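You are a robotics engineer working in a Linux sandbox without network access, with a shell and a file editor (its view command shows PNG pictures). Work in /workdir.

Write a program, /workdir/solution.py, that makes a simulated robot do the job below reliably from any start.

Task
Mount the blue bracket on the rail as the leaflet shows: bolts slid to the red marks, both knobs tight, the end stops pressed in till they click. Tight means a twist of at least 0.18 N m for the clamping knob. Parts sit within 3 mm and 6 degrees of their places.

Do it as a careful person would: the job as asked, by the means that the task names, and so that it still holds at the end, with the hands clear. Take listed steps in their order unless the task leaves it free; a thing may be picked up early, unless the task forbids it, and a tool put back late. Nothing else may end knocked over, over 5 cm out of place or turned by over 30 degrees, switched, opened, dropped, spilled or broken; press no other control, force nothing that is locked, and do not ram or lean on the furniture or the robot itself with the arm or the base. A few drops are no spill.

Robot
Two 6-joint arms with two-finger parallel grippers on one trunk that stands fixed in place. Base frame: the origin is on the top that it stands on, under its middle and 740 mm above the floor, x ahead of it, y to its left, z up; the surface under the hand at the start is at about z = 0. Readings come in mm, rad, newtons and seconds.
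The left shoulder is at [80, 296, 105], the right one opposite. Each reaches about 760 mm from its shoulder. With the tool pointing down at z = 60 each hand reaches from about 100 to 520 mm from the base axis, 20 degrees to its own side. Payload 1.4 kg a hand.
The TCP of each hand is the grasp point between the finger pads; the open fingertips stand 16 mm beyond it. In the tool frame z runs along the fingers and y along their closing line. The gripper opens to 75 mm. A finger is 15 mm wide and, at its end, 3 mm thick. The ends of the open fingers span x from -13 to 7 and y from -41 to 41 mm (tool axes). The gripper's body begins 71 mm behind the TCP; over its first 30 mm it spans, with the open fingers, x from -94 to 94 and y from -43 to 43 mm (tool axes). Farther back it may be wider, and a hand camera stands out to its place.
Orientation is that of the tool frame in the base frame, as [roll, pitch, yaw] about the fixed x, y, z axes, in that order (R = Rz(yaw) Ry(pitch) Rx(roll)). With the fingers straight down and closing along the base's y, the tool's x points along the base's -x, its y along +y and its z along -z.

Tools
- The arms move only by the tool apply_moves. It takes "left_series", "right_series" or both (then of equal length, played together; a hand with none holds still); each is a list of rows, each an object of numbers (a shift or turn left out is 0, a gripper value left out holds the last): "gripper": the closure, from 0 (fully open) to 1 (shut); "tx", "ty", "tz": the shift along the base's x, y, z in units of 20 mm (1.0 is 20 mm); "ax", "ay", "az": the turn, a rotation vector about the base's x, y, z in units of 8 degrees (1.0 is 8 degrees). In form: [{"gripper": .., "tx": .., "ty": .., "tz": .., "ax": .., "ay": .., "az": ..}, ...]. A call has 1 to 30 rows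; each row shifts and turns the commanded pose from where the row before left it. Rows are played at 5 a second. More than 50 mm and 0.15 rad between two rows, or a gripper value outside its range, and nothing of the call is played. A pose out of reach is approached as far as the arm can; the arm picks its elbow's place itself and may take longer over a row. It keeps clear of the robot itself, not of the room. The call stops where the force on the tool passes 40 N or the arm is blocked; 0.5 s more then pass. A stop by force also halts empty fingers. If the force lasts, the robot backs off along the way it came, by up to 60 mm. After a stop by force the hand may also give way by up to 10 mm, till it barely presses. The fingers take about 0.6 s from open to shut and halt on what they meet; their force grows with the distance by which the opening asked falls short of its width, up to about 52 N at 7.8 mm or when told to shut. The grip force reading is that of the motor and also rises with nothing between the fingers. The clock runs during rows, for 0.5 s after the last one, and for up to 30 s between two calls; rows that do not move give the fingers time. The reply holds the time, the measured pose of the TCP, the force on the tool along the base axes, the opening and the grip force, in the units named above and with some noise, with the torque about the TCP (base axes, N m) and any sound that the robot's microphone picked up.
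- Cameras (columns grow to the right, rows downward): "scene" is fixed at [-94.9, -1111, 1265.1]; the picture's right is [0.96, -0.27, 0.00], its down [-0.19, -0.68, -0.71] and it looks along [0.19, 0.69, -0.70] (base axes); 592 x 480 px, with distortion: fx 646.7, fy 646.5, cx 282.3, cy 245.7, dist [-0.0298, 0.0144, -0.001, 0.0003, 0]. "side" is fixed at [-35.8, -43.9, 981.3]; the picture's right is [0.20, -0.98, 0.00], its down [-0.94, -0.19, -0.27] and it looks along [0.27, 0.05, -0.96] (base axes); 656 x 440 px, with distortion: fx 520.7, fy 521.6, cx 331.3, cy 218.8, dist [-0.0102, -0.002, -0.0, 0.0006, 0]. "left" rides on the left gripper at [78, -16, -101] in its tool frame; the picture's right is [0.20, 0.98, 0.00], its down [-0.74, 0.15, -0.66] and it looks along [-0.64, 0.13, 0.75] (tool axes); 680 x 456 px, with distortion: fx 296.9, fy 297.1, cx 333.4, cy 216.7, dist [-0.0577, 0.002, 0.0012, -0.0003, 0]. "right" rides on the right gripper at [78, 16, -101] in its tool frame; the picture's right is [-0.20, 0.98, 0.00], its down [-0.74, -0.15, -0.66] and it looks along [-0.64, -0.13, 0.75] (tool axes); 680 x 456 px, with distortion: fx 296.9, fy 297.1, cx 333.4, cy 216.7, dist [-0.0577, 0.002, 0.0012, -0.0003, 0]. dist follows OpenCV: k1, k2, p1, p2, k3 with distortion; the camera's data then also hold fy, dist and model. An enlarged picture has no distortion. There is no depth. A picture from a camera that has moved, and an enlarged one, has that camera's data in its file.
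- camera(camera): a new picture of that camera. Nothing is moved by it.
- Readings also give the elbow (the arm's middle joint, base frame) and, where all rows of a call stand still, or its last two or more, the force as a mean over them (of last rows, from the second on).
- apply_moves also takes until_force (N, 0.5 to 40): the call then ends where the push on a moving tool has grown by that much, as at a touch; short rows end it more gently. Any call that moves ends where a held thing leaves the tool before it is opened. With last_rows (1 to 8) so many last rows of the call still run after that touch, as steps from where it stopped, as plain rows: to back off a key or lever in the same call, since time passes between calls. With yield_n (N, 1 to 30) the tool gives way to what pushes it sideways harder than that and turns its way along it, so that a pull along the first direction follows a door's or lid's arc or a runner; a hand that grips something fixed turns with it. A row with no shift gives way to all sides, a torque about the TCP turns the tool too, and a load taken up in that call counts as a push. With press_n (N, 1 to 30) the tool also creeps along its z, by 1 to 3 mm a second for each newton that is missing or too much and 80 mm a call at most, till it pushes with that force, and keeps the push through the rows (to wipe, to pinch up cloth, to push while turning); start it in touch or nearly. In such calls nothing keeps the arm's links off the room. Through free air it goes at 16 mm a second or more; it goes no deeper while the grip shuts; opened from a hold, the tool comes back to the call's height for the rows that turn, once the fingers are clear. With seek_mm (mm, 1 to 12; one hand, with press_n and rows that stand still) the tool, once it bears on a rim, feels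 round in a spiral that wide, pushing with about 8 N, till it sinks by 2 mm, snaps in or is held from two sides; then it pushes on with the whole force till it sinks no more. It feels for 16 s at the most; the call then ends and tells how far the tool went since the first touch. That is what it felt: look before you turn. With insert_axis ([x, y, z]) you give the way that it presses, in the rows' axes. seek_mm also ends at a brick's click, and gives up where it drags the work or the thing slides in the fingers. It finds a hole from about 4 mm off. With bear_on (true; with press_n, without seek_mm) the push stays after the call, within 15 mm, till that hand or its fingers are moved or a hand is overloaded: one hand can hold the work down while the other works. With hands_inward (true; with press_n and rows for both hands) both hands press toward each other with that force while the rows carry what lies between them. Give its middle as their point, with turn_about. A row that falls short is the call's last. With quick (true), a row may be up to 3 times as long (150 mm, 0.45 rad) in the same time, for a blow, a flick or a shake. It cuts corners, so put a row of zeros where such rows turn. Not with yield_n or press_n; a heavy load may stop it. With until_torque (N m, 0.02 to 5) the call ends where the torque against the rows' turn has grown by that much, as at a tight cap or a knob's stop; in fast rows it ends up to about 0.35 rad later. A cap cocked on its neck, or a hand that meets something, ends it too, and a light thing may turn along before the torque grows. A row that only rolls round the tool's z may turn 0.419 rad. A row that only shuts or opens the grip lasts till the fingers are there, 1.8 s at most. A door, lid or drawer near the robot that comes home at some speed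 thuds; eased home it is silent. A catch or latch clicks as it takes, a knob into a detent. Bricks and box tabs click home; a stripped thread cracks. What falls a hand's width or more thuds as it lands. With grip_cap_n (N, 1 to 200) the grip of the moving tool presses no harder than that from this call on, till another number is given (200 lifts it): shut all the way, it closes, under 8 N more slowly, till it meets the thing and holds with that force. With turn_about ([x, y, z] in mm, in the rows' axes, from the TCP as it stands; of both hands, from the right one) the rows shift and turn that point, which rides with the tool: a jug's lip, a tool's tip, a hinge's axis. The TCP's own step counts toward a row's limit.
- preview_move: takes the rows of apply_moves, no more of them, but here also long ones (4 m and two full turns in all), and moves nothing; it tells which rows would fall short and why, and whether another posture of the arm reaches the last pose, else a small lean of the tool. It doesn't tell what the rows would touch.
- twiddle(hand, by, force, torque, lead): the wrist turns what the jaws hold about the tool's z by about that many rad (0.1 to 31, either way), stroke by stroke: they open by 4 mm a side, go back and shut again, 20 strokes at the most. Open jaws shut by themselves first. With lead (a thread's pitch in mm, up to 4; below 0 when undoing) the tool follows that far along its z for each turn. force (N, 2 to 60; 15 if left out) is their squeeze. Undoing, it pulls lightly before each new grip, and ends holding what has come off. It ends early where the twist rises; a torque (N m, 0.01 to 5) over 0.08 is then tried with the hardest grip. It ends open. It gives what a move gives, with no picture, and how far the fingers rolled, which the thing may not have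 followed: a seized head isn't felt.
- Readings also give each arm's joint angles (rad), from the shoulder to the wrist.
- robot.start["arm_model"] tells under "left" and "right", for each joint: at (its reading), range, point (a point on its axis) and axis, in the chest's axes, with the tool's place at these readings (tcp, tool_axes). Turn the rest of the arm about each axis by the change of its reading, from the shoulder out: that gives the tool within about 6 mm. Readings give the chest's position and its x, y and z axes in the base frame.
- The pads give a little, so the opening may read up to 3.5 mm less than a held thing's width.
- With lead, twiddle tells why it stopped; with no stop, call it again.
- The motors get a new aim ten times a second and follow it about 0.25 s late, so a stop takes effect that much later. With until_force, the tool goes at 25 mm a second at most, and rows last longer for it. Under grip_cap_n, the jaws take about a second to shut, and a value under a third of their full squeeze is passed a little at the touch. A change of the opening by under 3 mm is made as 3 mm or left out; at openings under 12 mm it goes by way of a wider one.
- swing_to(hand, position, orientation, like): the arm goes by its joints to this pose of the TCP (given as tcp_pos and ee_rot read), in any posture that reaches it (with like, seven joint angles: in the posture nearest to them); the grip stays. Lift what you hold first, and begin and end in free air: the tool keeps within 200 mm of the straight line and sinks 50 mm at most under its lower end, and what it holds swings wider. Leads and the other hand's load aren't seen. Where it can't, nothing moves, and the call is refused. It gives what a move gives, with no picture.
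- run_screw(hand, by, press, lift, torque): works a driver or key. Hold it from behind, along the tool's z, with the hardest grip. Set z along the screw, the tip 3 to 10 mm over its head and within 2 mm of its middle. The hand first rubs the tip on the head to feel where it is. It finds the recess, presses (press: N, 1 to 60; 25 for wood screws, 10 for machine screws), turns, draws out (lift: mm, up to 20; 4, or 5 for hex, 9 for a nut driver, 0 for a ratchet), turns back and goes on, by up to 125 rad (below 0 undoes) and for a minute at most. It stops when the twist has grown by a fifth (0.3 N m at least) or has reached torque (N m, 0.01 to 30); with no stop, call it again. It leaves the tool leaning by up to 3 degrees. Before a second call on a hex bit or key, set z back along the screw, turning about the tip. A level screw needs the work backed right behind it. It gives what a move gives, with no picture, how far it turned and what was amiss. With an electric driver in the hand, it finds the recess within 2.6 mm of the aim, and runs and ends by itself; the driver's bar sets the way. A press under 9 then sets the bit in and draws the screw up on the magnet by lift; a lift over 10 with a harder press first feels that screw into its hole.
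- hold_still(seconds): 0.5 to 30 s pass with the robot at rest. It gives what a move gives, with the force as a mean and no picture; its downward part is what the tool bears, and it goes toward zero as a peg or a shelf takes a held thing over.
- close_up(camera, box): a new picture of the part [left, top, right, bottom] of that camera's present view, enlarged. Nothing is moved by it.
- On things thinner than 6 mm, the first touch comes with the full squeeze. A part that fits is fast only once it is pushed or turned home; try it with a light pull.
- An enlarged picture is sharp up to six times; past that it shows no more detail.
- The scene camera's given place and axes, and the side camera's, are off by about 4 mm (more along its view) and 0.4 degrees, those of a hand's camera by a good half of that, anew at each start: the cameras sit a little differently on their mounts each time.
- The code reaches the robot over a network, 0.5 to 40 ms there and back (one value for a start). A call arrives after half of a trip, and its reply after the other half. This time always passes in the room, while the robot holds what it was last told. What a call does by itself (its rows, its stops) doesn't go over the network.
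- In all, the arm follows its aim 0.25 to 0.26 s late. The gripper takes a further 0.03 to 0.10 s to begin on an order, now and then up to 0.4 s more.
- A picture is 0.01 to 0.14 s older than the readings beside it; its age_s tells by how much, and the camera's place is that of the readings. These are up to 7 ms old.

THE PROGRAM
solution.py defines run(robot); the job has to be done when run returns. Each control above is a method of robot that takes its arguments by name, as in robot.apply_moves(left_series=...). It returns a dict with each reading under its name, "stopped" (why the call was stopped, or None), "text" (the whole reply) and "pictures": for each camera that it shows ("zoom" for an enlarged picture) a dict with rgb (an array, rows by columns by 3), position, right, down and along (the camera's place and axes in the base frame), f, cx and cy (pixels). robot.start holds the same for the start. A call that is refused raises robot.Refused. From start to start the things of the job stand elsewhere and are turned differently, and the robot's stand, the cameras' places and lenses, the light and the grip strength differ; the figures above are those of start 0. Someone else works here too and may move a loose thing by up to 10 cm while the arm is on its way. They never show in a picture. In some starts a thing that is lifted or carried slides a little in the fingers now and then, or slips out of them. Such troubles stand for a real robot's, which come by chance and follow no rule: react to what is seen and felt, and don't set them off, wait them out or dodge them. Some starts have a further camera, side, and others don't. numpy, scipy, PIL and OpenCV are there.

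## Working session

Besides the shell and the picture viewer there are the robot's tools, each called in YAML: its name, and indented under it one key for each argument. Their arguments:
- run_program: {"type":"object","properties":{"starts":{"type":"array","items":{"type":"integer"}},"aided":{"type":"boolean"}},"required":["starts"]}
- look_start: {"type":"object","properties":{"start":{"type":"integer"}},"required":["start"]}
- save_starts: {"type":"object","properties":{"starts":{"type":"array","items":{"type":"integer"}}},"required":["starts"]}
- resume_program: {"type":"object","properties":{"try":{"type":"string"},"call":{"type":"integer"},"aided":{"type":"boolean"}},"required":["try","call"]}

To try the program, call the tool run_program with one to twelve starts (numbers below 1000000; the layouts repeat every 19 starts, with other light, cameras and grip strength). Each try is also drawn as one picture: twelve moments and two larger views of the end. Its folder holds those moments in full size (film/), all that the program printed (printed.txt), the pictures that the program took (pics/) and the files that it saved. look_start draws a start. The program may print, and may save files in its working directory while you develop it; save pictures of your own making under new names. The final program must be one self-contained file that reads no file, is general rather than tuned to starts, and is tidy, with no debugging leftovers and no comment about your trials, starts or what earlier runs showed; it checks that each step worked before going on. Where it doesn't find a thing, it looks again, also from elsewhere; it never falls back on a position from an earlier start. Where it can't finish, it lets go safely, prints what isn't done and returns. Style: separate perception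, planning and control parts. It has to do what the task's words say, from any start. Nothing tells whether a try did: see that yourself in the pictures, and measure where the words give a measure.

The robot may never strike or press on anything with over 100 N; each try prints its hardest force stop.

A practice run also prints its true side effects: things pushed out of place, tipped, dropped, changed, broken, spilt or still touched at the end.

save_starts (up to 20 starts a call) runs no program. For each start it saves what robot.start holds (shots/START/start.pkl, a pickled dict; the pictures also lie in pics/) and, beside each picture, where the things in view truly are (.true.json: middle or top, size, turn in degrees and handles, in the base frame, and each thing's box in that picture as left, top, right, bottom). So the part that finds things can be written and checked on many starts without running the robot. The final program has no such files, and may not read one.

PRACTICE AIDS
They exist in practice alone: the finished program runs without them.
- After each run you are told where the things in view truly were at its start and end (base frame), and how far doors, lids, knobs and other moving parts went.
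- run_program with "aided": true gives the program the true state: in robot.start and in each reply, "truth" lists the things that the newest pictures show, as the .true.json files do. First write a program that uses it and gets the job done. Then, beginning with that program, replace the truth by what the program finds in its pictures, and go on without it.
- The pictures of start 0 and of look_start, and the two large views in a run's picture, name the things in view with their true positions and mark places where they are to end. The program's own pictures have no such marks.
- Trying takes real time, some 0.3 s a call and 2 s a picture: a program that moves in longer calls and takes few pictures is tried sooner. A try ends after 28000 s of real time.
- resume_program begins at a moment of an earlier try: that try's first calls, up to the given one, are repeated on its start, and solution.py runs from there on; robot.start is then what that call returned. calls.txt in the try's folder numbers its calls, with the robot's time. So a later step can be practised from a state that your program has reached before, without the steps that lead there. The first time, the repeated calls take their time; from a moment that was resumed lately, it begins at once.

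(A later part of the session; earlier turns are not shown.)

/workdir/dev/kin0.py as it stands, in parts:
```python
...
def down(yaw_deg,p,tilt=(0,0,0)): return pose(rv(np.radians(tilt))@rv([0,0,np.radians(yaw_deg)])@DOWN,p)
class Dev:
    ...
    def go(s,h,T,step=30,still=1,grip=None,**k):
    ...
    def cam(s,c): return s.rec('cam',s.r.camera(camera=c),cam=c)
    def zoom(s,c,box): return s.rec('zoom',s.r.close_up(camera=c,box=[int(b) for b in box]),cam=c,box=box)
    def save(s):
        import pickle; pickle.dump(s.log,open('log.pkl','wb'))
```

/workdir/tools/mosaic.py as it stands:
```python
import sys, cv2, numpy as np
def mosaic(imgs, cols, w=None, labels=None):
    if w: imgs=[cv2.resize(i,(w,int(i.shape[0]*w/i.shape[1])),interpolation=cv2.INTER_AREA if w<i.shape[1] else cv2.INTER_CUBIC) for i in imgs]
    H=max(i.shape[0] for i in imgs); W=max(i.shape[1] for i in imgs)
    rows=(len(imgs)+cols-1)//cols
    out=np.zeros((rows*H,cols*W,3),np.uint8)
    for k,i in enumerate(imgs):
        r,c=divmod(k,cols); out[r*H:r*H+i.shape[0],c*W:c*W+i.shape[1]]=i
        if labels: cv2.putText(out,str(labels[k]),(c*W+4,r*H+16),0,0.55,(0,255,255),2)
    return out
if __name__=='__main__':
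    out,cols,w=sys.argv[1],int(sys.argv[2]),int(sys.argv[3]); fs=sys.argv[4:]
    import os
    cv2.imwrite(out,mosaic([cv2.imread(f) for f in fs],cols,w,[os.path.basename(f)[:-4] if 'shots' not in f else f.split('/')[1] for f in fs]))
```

View /workdir/view/m.png

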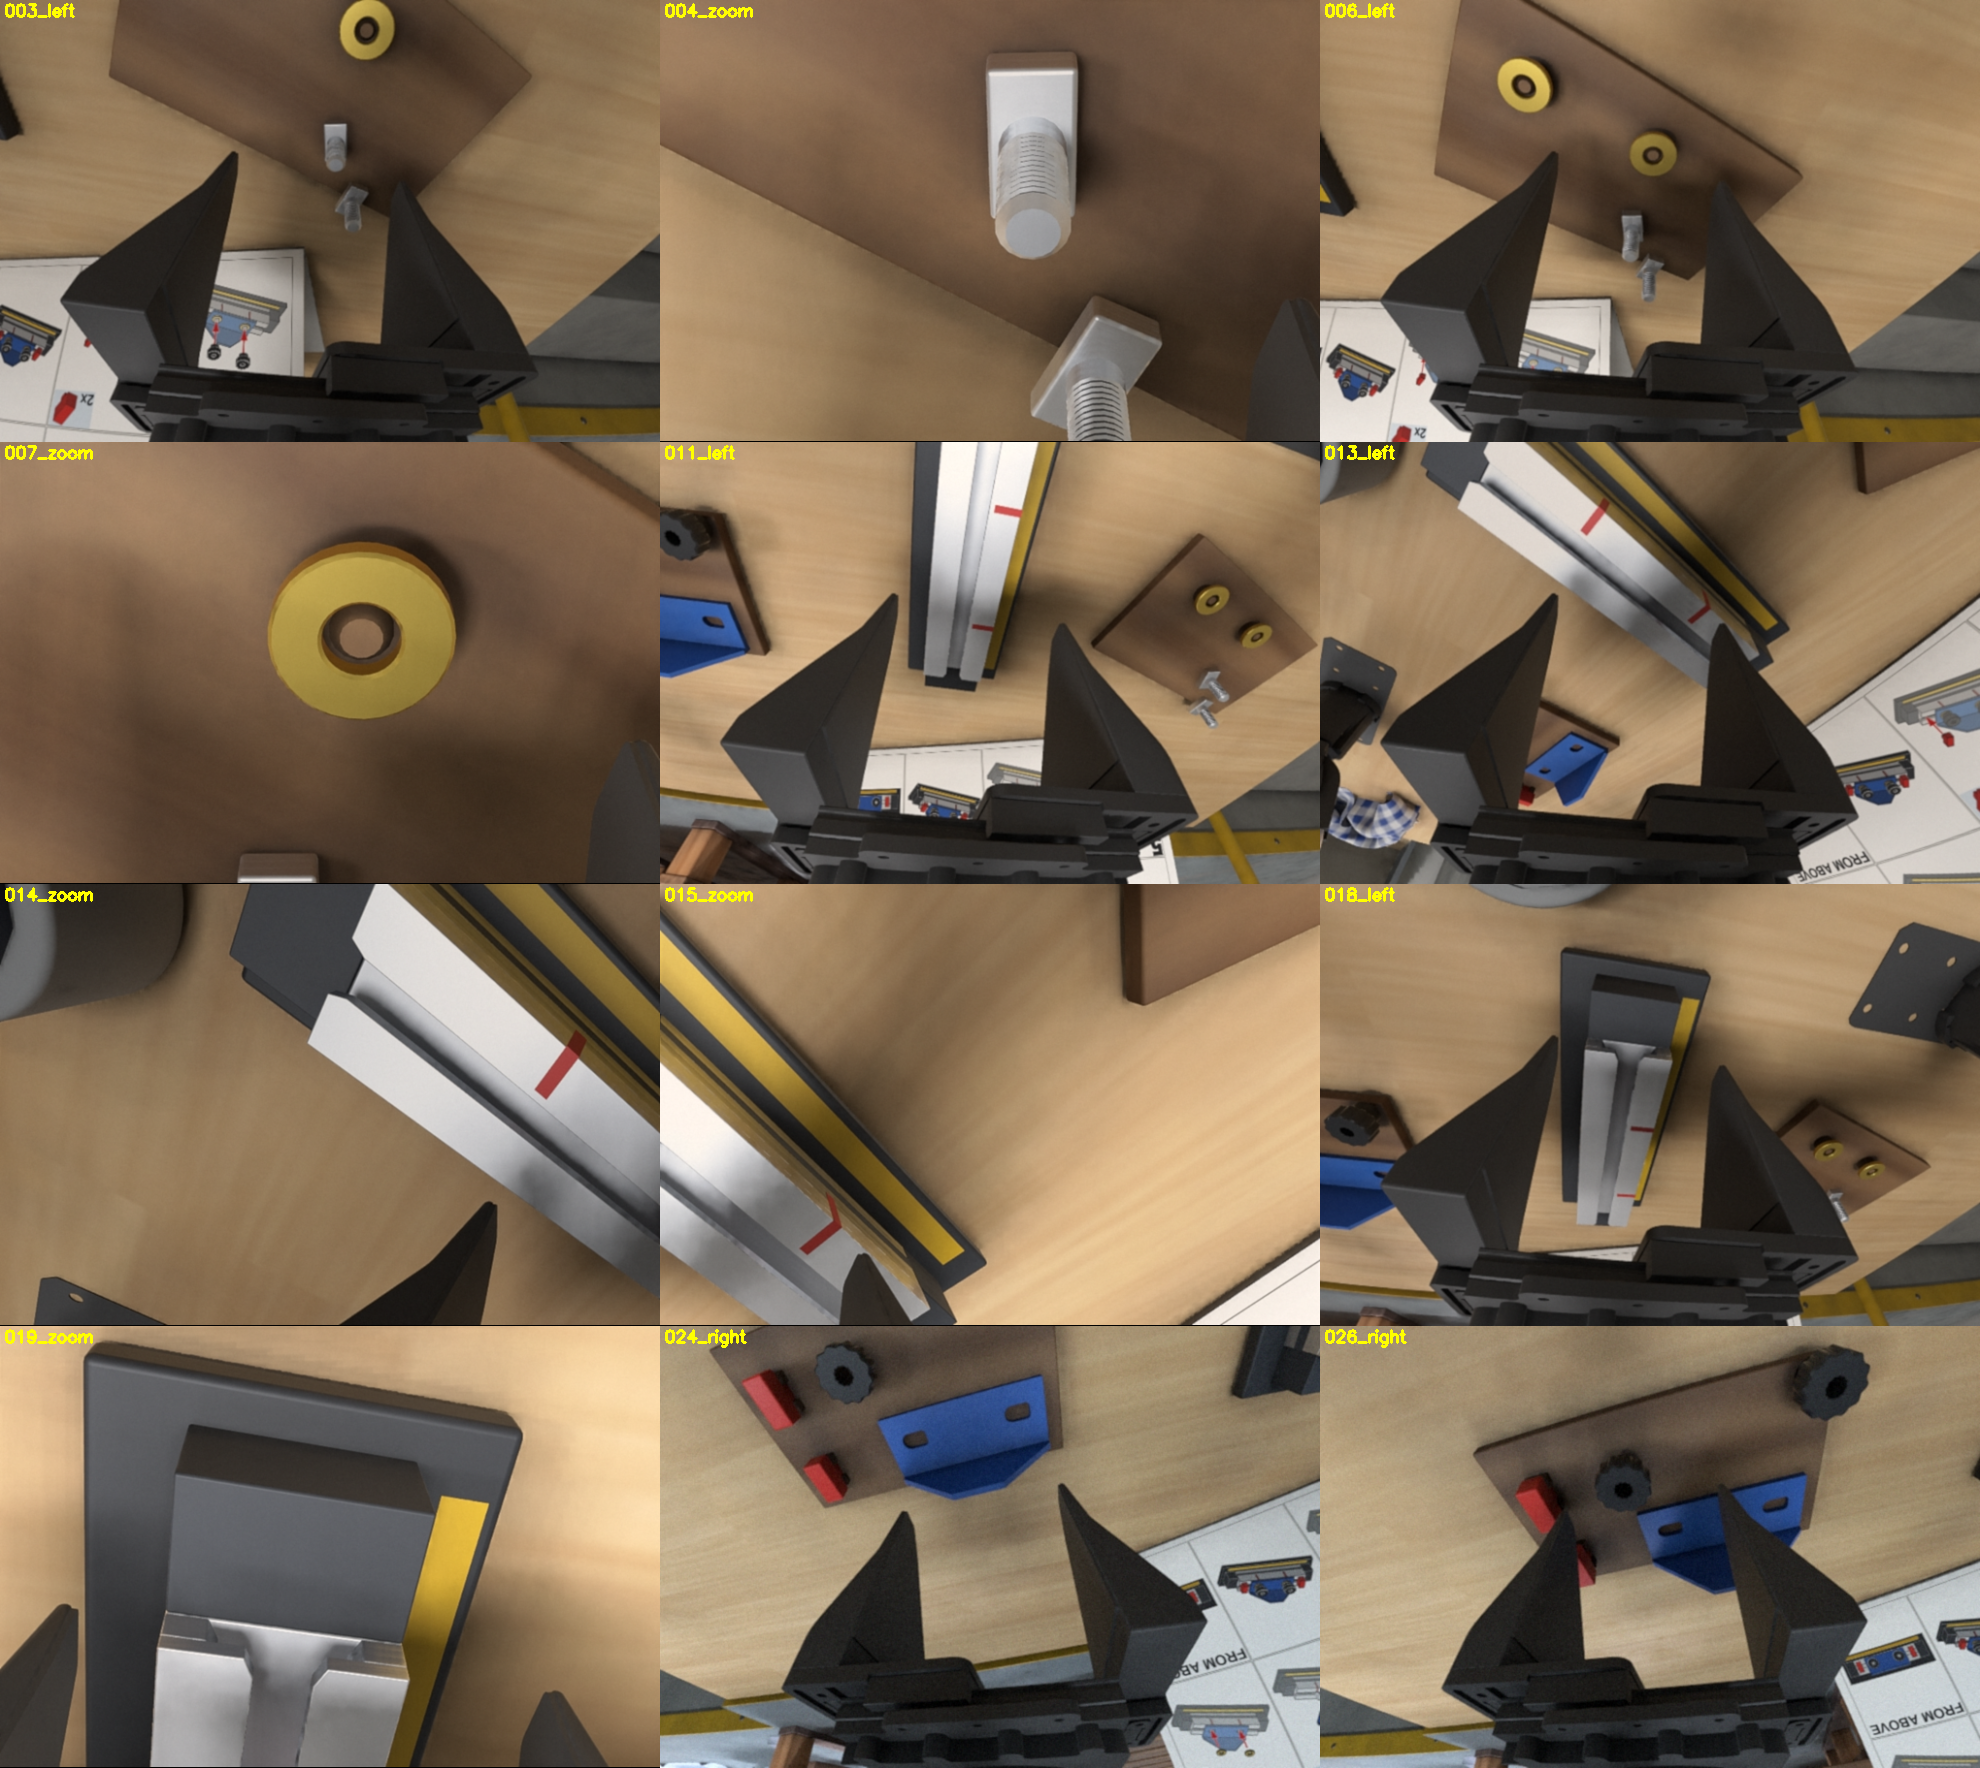

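View /workdir/view/m2.png

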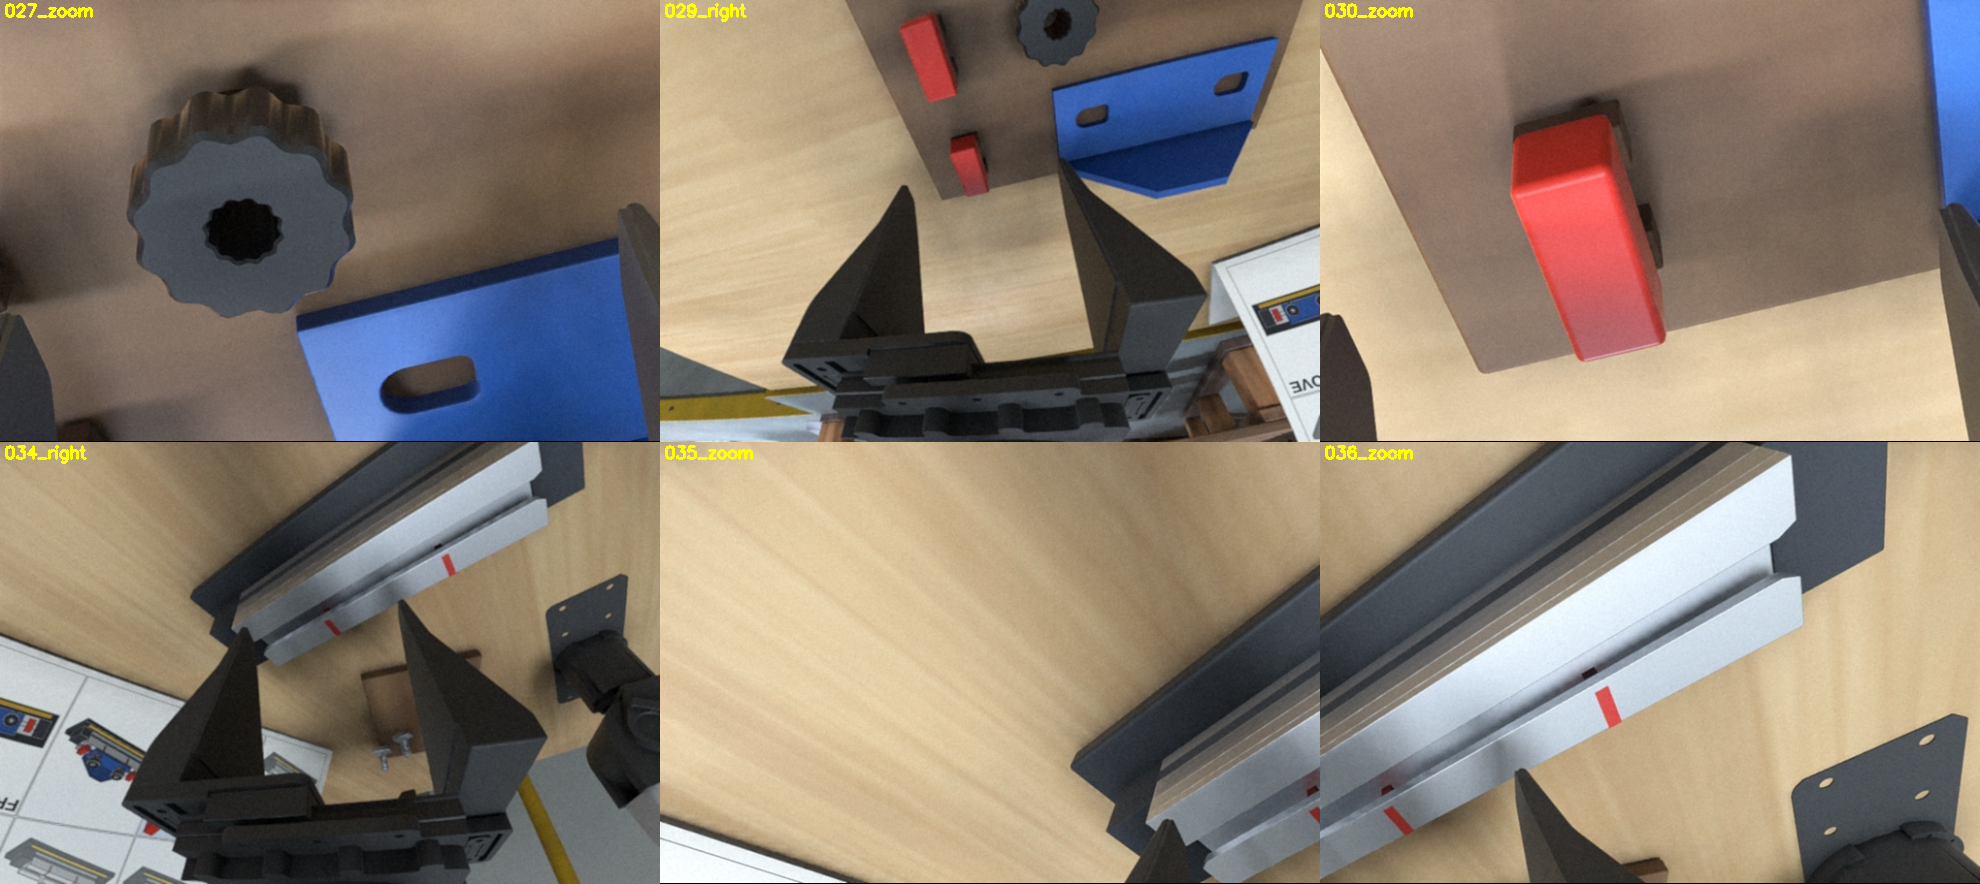

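```bash
cd /workdir
python3 - <<'EOF'
import json, numpy as np, cv2
c=json.load(open('runs/002_start0/pics/002_zoom.json')); print(c)
R=np.array([c['right'],c['down'],c['along']]).T; o=np.array(c['position'])
def bp(u,v,z):
    d=R@np.array([(u-c['cx'])/c['f'],(v-c['cy'])/c['f'],1]); p=o+d*(z-o[2])/d[2]; return p.round(1)
for n,(u,v,z) in dict(b1=(313,26,14),b2=(436,52,14),b3=(349,417,14),b4=(220,386,14),r1=(326,59,54),r2=(394,72,54),r3=(329,346,54),r4=(258,331,54),
  k1=(336,29,41),k2=(403,43,41),k3=(324,392,41),k4=(252,377,41),m1=(308,134,54),m1b=(329,139,54),m2=(278,249,54),m2b=(300,254,54),y1=(313,46,14),y2=(327,49,14),y3=(245,370,14),y4=(229,366,14)).items(): print(n,bp(u,v,z))
EOF
cat > solution.py <<'EOF'
import sys; sys.path.insert(0,'/workdir/dev')
from kin0 import *
def run(robot):
    d=Dev(robot)
    d.go('left',down(0,[300,290,130]))
    d.go('left',down(0,[160,120,120]))
    d.go('left',down(0,[110,47,110],(0,-25,0))); d.cam('left'); d.zoom('left',[200,30,480,218])
    d.go('left',down(-40,[150,70,120])); d.cam('left')
    d.go('left',down(-90,[200,110,120])); d.cam('left')
    d.go('left',down(-90,[200,130,60])); d.cam('left'); d.zoom('left',[100,100,340,260])
    d.go('left',down(-90,[200,130,120]))
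    d.go('left',down(-90,[260,130,120])); d.cam('left')
    d.go('left',down(-140,[260,47,120])); d.cam('left')
    d.go('left',down(-170,[290,47,100])); d.cam('left'); d.zoom('left',[200,30,480,218])
    d.go('left',down(-60,[260,130,130]))
    d.go('left',down(0,[260,250,130]))
    d.go('right',down(0,[300,-205,130]))
    d.go('right',down(90,[200,-10,120])); d.cam('right')
    d.go('right',down(90,[200,-40,60])); d.cam('right'); d.zoom('right',[340,100,580,260])
    d.go('right',down(90,[200,-40,120]))
    d.go('right',down(40,[160,0,120])); d.cam('right')
    d.go('right',down(0,[130,47,120])); d.cam('right')
    d.go('right',down(130,[250,20,110])); d.cam('right')
    d.save()
EOF
```

```text
{'position': [-35.8, -43.9, 981.3], 'right': [0.2019, -0.9794, 0.0], 'down': [-0.9426, -0.1943, -0.2717], 'along': [0.2661, 0.0549, -0.9624], 'f': 1542.5, 'cx': 406.0, 'cy': 173.9, 'age_s': 0.097}
b1 [319.9  93.1  14. ]
b2 [318.4   8.7  14. ]
b3 [70.1 14.3 14. ]
b4 [72.7 97.6 14. ]
r1 [284.9  74.4  54. ]
r2 [285.1  30.1  54. ]
r3 [105.1  32.8  54. ]
r4 [105.4  77.   54. ]
k1 [310.9  74.1  41. ]
k2 [310.3  29.5  41. ]
k3 [78.9 30.8 41. ]
k4 [79.  75.8 41. ]
m1 [233.7  74.7  54. ]
m1b [233.2  61.   54. ]
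m2 [157.6  76.5  54. ]
m2b [157.2  62.6  54. ]
y1 [306.  90.  14.]
y2 [305.8  80.3  14. ]
y3 [85.7 84.6 14. ]
y4 [86.1 95.  14. ]
```

run_program:
  starts: [0]

```text
start 0: the program ran to its end; ended at 38 s after 35 calls; force stops 0; side effects: none; picture: runs/007_start0/film.png
truly, at the start (base frame, mm): slotted rail middle [198.0, 47.0, 27.0], turned 179.0 degrees; angle bracket middle [297.0, -205.0, 35.0], turned -90.0 degrees; short slot bolt middle [326.0, 322.0, 28.0], turned 74.0 degrees; gold washer middle [226.0, 305.0, 23.0], turned -111.0 degrees; short slot bolt middle [286.0, 302.0, 28.0], turned -78.0 degrees; gold washer middle [201.0, 239.0, 23.0], turned -111.0 degrees; clamping knob middle [209.0, -149.0, 24.0], turned -54.0 degrees; end stop middle [237.0, -315.0, 24.0], turned -90.0 degrees; clamping knob middle [236.0, -262.0, 24.0], turned 109.0 degrees; end stop middle [297.0, -315.0, 24.0], turned -90.0 degrees; rail leaflet middle [540.0, 120.0, 133.0], turned -74.0 degrees; bracket board middle [265.0, -240.0, 10.0], turned -90.0 degrees; short bolt board middle [250.0, 285.0, 12.0], turned -111.0 degrees
truly, at the end (base frame, mm): slotted rail middle [198.0, 47.0, 27.0], turned 179.0 degrees; angle bracket middle [297.0, -205.0, 35.0], turned -90.0 degrees; short slot bolt middle [326.0, 322.0, 28.0], turned 74.0 degrees; gold washer middle [226.0, 305.0, 23.0], turned -111.0 degrees; short slot bolt middle [286.0, 302.0, 28.0], turned -78.0 degrees; gold washer middle [201.0, 239.0, 23.0], turned -111.0 degrees; clamping knob middle [209.0, -149.0, 24.0], turned -54.0 degrees; end stop middle [237.0, -315.0, 24.0], turned -90.0 degrees; clamping knob middle [236.0, -262.0, 24.0], turned 109.0 degrees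; end stop middle [297.0, -315.0, 24.0], turned -90.0 degrees; short bolt board middle [250.0, 285.0, 12.0], turned -111.0 degrees; bracket board middle [265.0, -240.0, 10.0], turned -90.0 degrees; rail leaflet middle [540.0, 120.0, 133.0], turned -74.0 degrees
3 !! None ["left hand out of reach, approached as far as the arm can: row 4 (row 4: the arm would meet the robot's body; short by 4.0 mm and 0.017 rad)"]
```

```bash
cd /workdir; d=$(ls -d runs/* | tail -1); python3 tools/mosaic.py view/m.png 4 500 $(ls $d/pics/*.png | tail -n +5)
```

```text
(no output)
```

View /workdir/view/m.png

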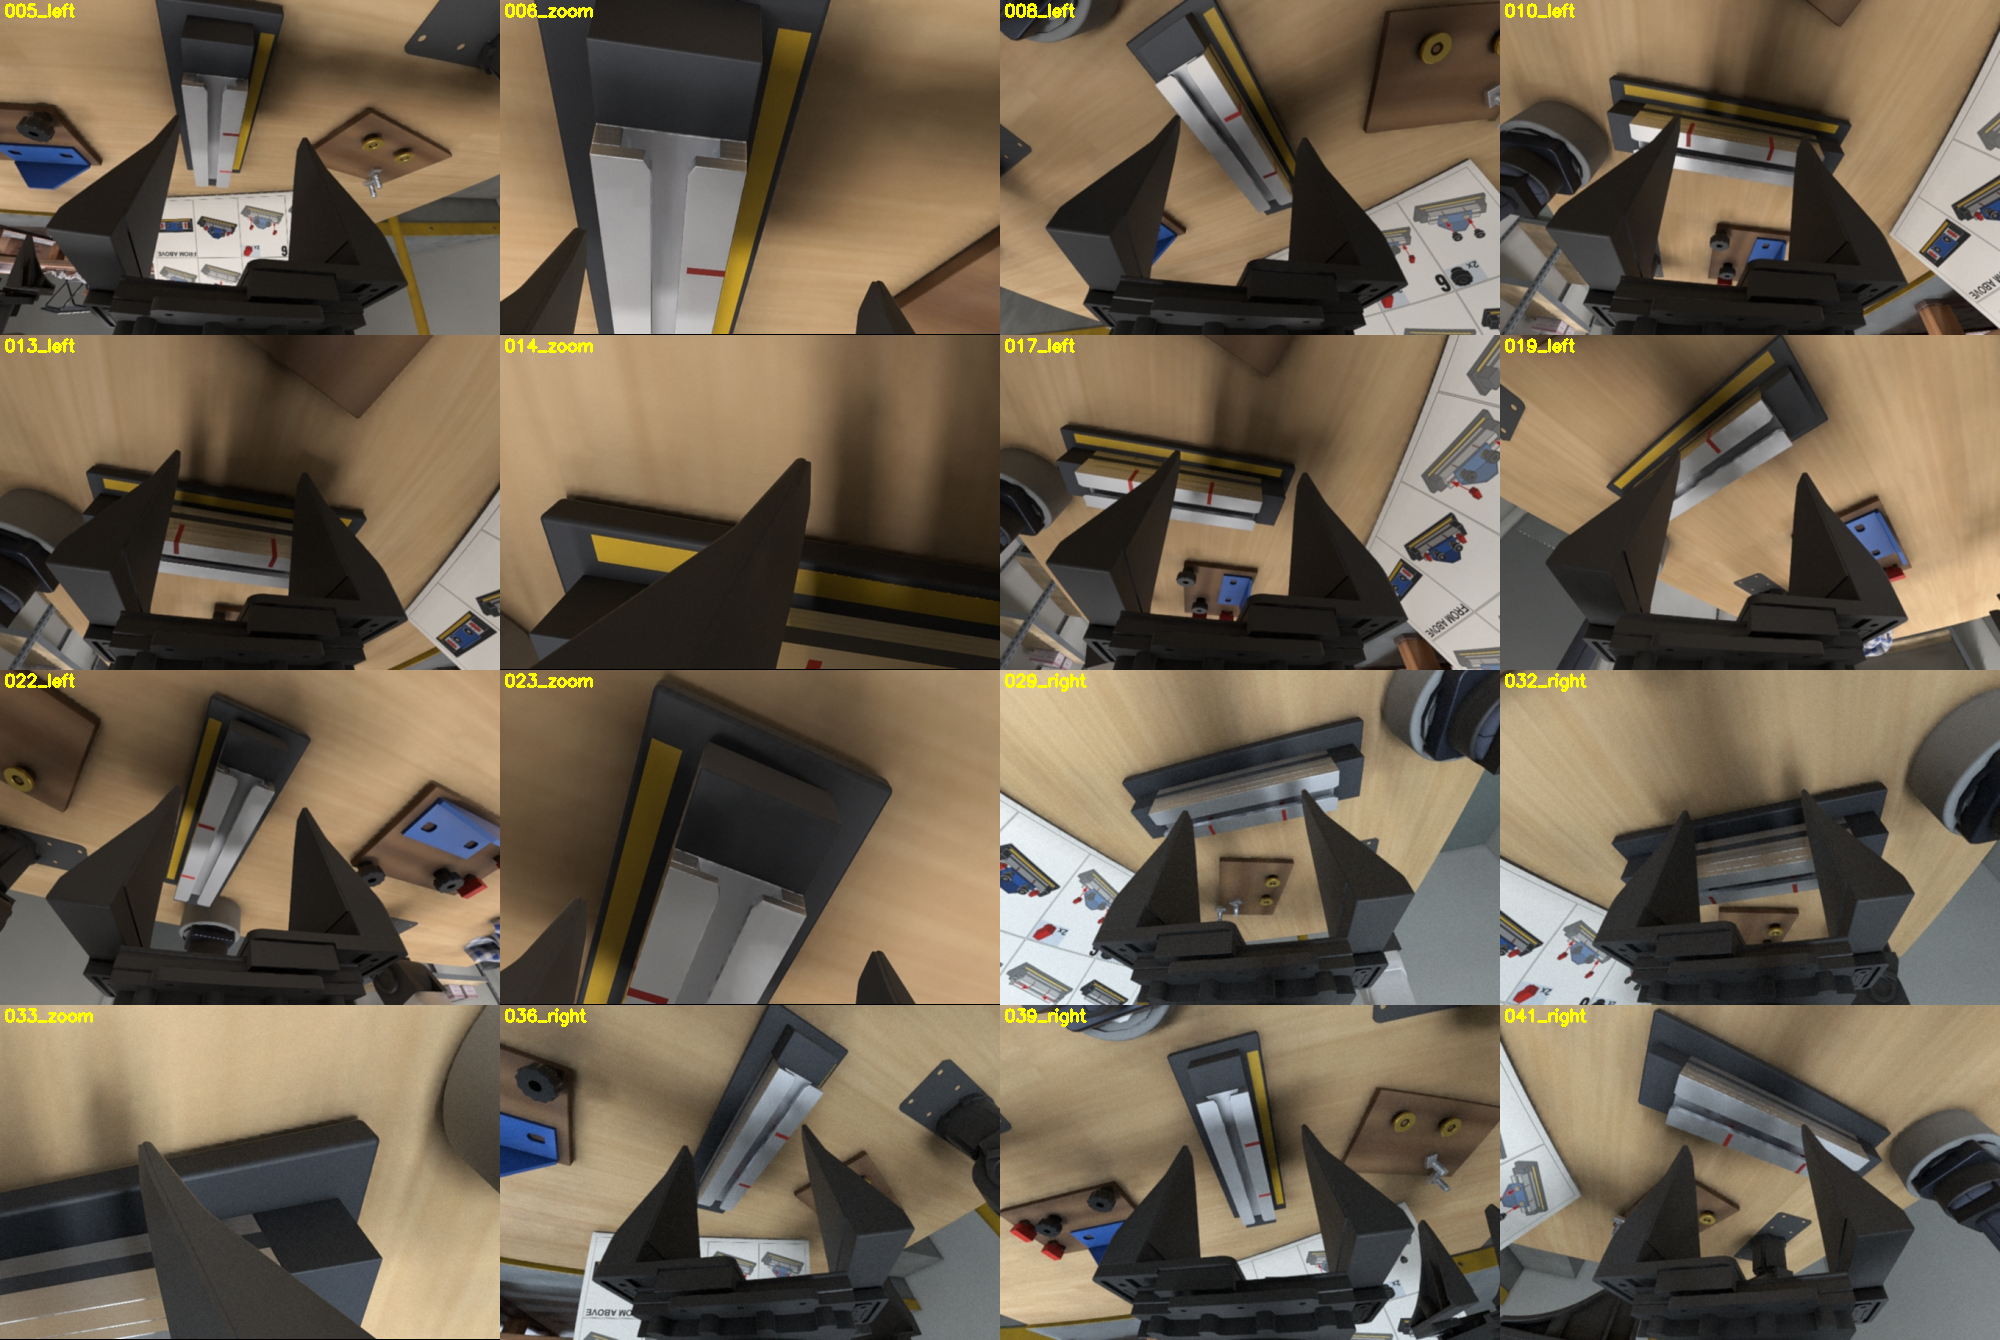

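```bash
cd /workdir; cat > solution.py <<'EOF'
import sys; sys.path.insert(0,'/workdir/dev')
from kin0 import *
def run(robot):
    d=Dev(robot)
    T=down(0,[395,-400,110])
    d.go('right',T)
    for g in (0,0.4,0.7,1.0):
        r=d.go('right',T,grip=g,still=4); print(g,r['right_width'],r['right_grip_force'])
        d.cam('right'); d.zoom('right',[220,130,450,284])
    d.go('right',T,grip=0.6,still=4)
    d.go('right',down(0,[300,-200,130]))
    d.go('right',down(0,[290,-100,110]))
    d.go('left',down(0,[300,290,130]))
    d.go('left',down(-80,[280,140,110]))
    d.go('left',down(-80,[280,60,110],(-40,0,0))); d.cam('left'); d.zoom('left',[230,130,440,340])
    d.go('right',down(90,[290,-100,110])); d.cam('left'); d.zoom('left',[230,130,440,340])
    d.go('right',down(90,[290,-100,110]),grip=0,still=4); d.cam('left'); d.zoom('left',[200,130,480,340])
    d.zoom('scene',[230,150,430,330])
    d.save()
EOF
```

```text
(no output)
```

run_program:
  starts: [0]

```text
start 0: the program ran to its end; ended at 25 s after 28 calls; force stops 0; side effects: none; picture: runs/008_start0/film.png
truly, at the start (base frame, mm): slotted rail middle [198.0, 47.0, 27.0], turned 179.0 degrees; angle bracket middle [297.0, -205.0, 35.0], turned -90.0 degrees; short slot bolt middle [326.0, 322.0, 28.0], turned 74.0 degrees; gold washer middle [226.0, 305.0, 23.0], turned -111.0 degrees; short slot bolt middle [286.0, 302.0, 28.0], turned -78.0 degrees; gold washer middle [201.0, 239.0, 23.0], turned -111.0 degrees; clamping knob middle [209.0, -149.0, 24.0], turned -54.0 degrees; end stop middle [237.0, -315.0, 24.0], turned -90.0 degrees; clamping knob middle [236.0, -262.0, 24.0], turned 109.0 degrees; end stop middle [297.0, -315.0, 24.0], turned -90.0 degrees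; rail leaflet middle [540.0, 120.0, 133.0], turned -74.0 degrees; bracket board middle [265.0, -240.0, 10.0], turned -90.0 degrees; short bolt board middle [250.0, 285.0, 12.0], turned -111.0 degrees
truly, at the end (base frame, mm): slotted rail middle [198.0, 47.0, 27.0], turned 179.0 degrees; angle bracket middle [297.0, -205.0, 35.0], turned -90.0 degrees; short slot bolt middle [326.0, 322.0, 28.0], turned 74.0 degrees; gold washer middle [226.0, 305.0, 23.0], turned -111.0 degrees; short slot bolt middle [286.0, 302.0, 28.0], turned -78.0 degrees; gold washer middle [201.0, 239.0, 23.0], turned -111.0 degrees; clamping knob middle [209.0, -149.0, 24.0], turned -54.0 degrees; end stop middle [237.0, -315.0, 24.0], turned -90.0 degrees; clamping knob middle [236.0, -262.0, 24.0], turned 109.0 degrees; end stop middle [297.0, -315.0, 24.0], turned -90.0 degrees; bracket board middle [265.0, -240.0, 10.0], turned -90.0 degrees; short bolt board middle [250.0, 285.0, 12.0], turned -111.0 degrees; rail leaflet middle [540.0, 120.0, 133.0], turned -74.0 degrees
0 75.0 0.0
0.4 45.0 0.1
0.7 22.0 0.0
1.0 0.0 39.8
```

```bash
cd /workdir; d=$(ls -d runs/* | tail -1); python3 tools/mosaic.py view/m.png 3 680 $(ls $d/pics/*.png | tail -n +5 | awk 'NR==1||NR==2||NR==7||NR==8||NR>9')
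```

```text
(no output)
```

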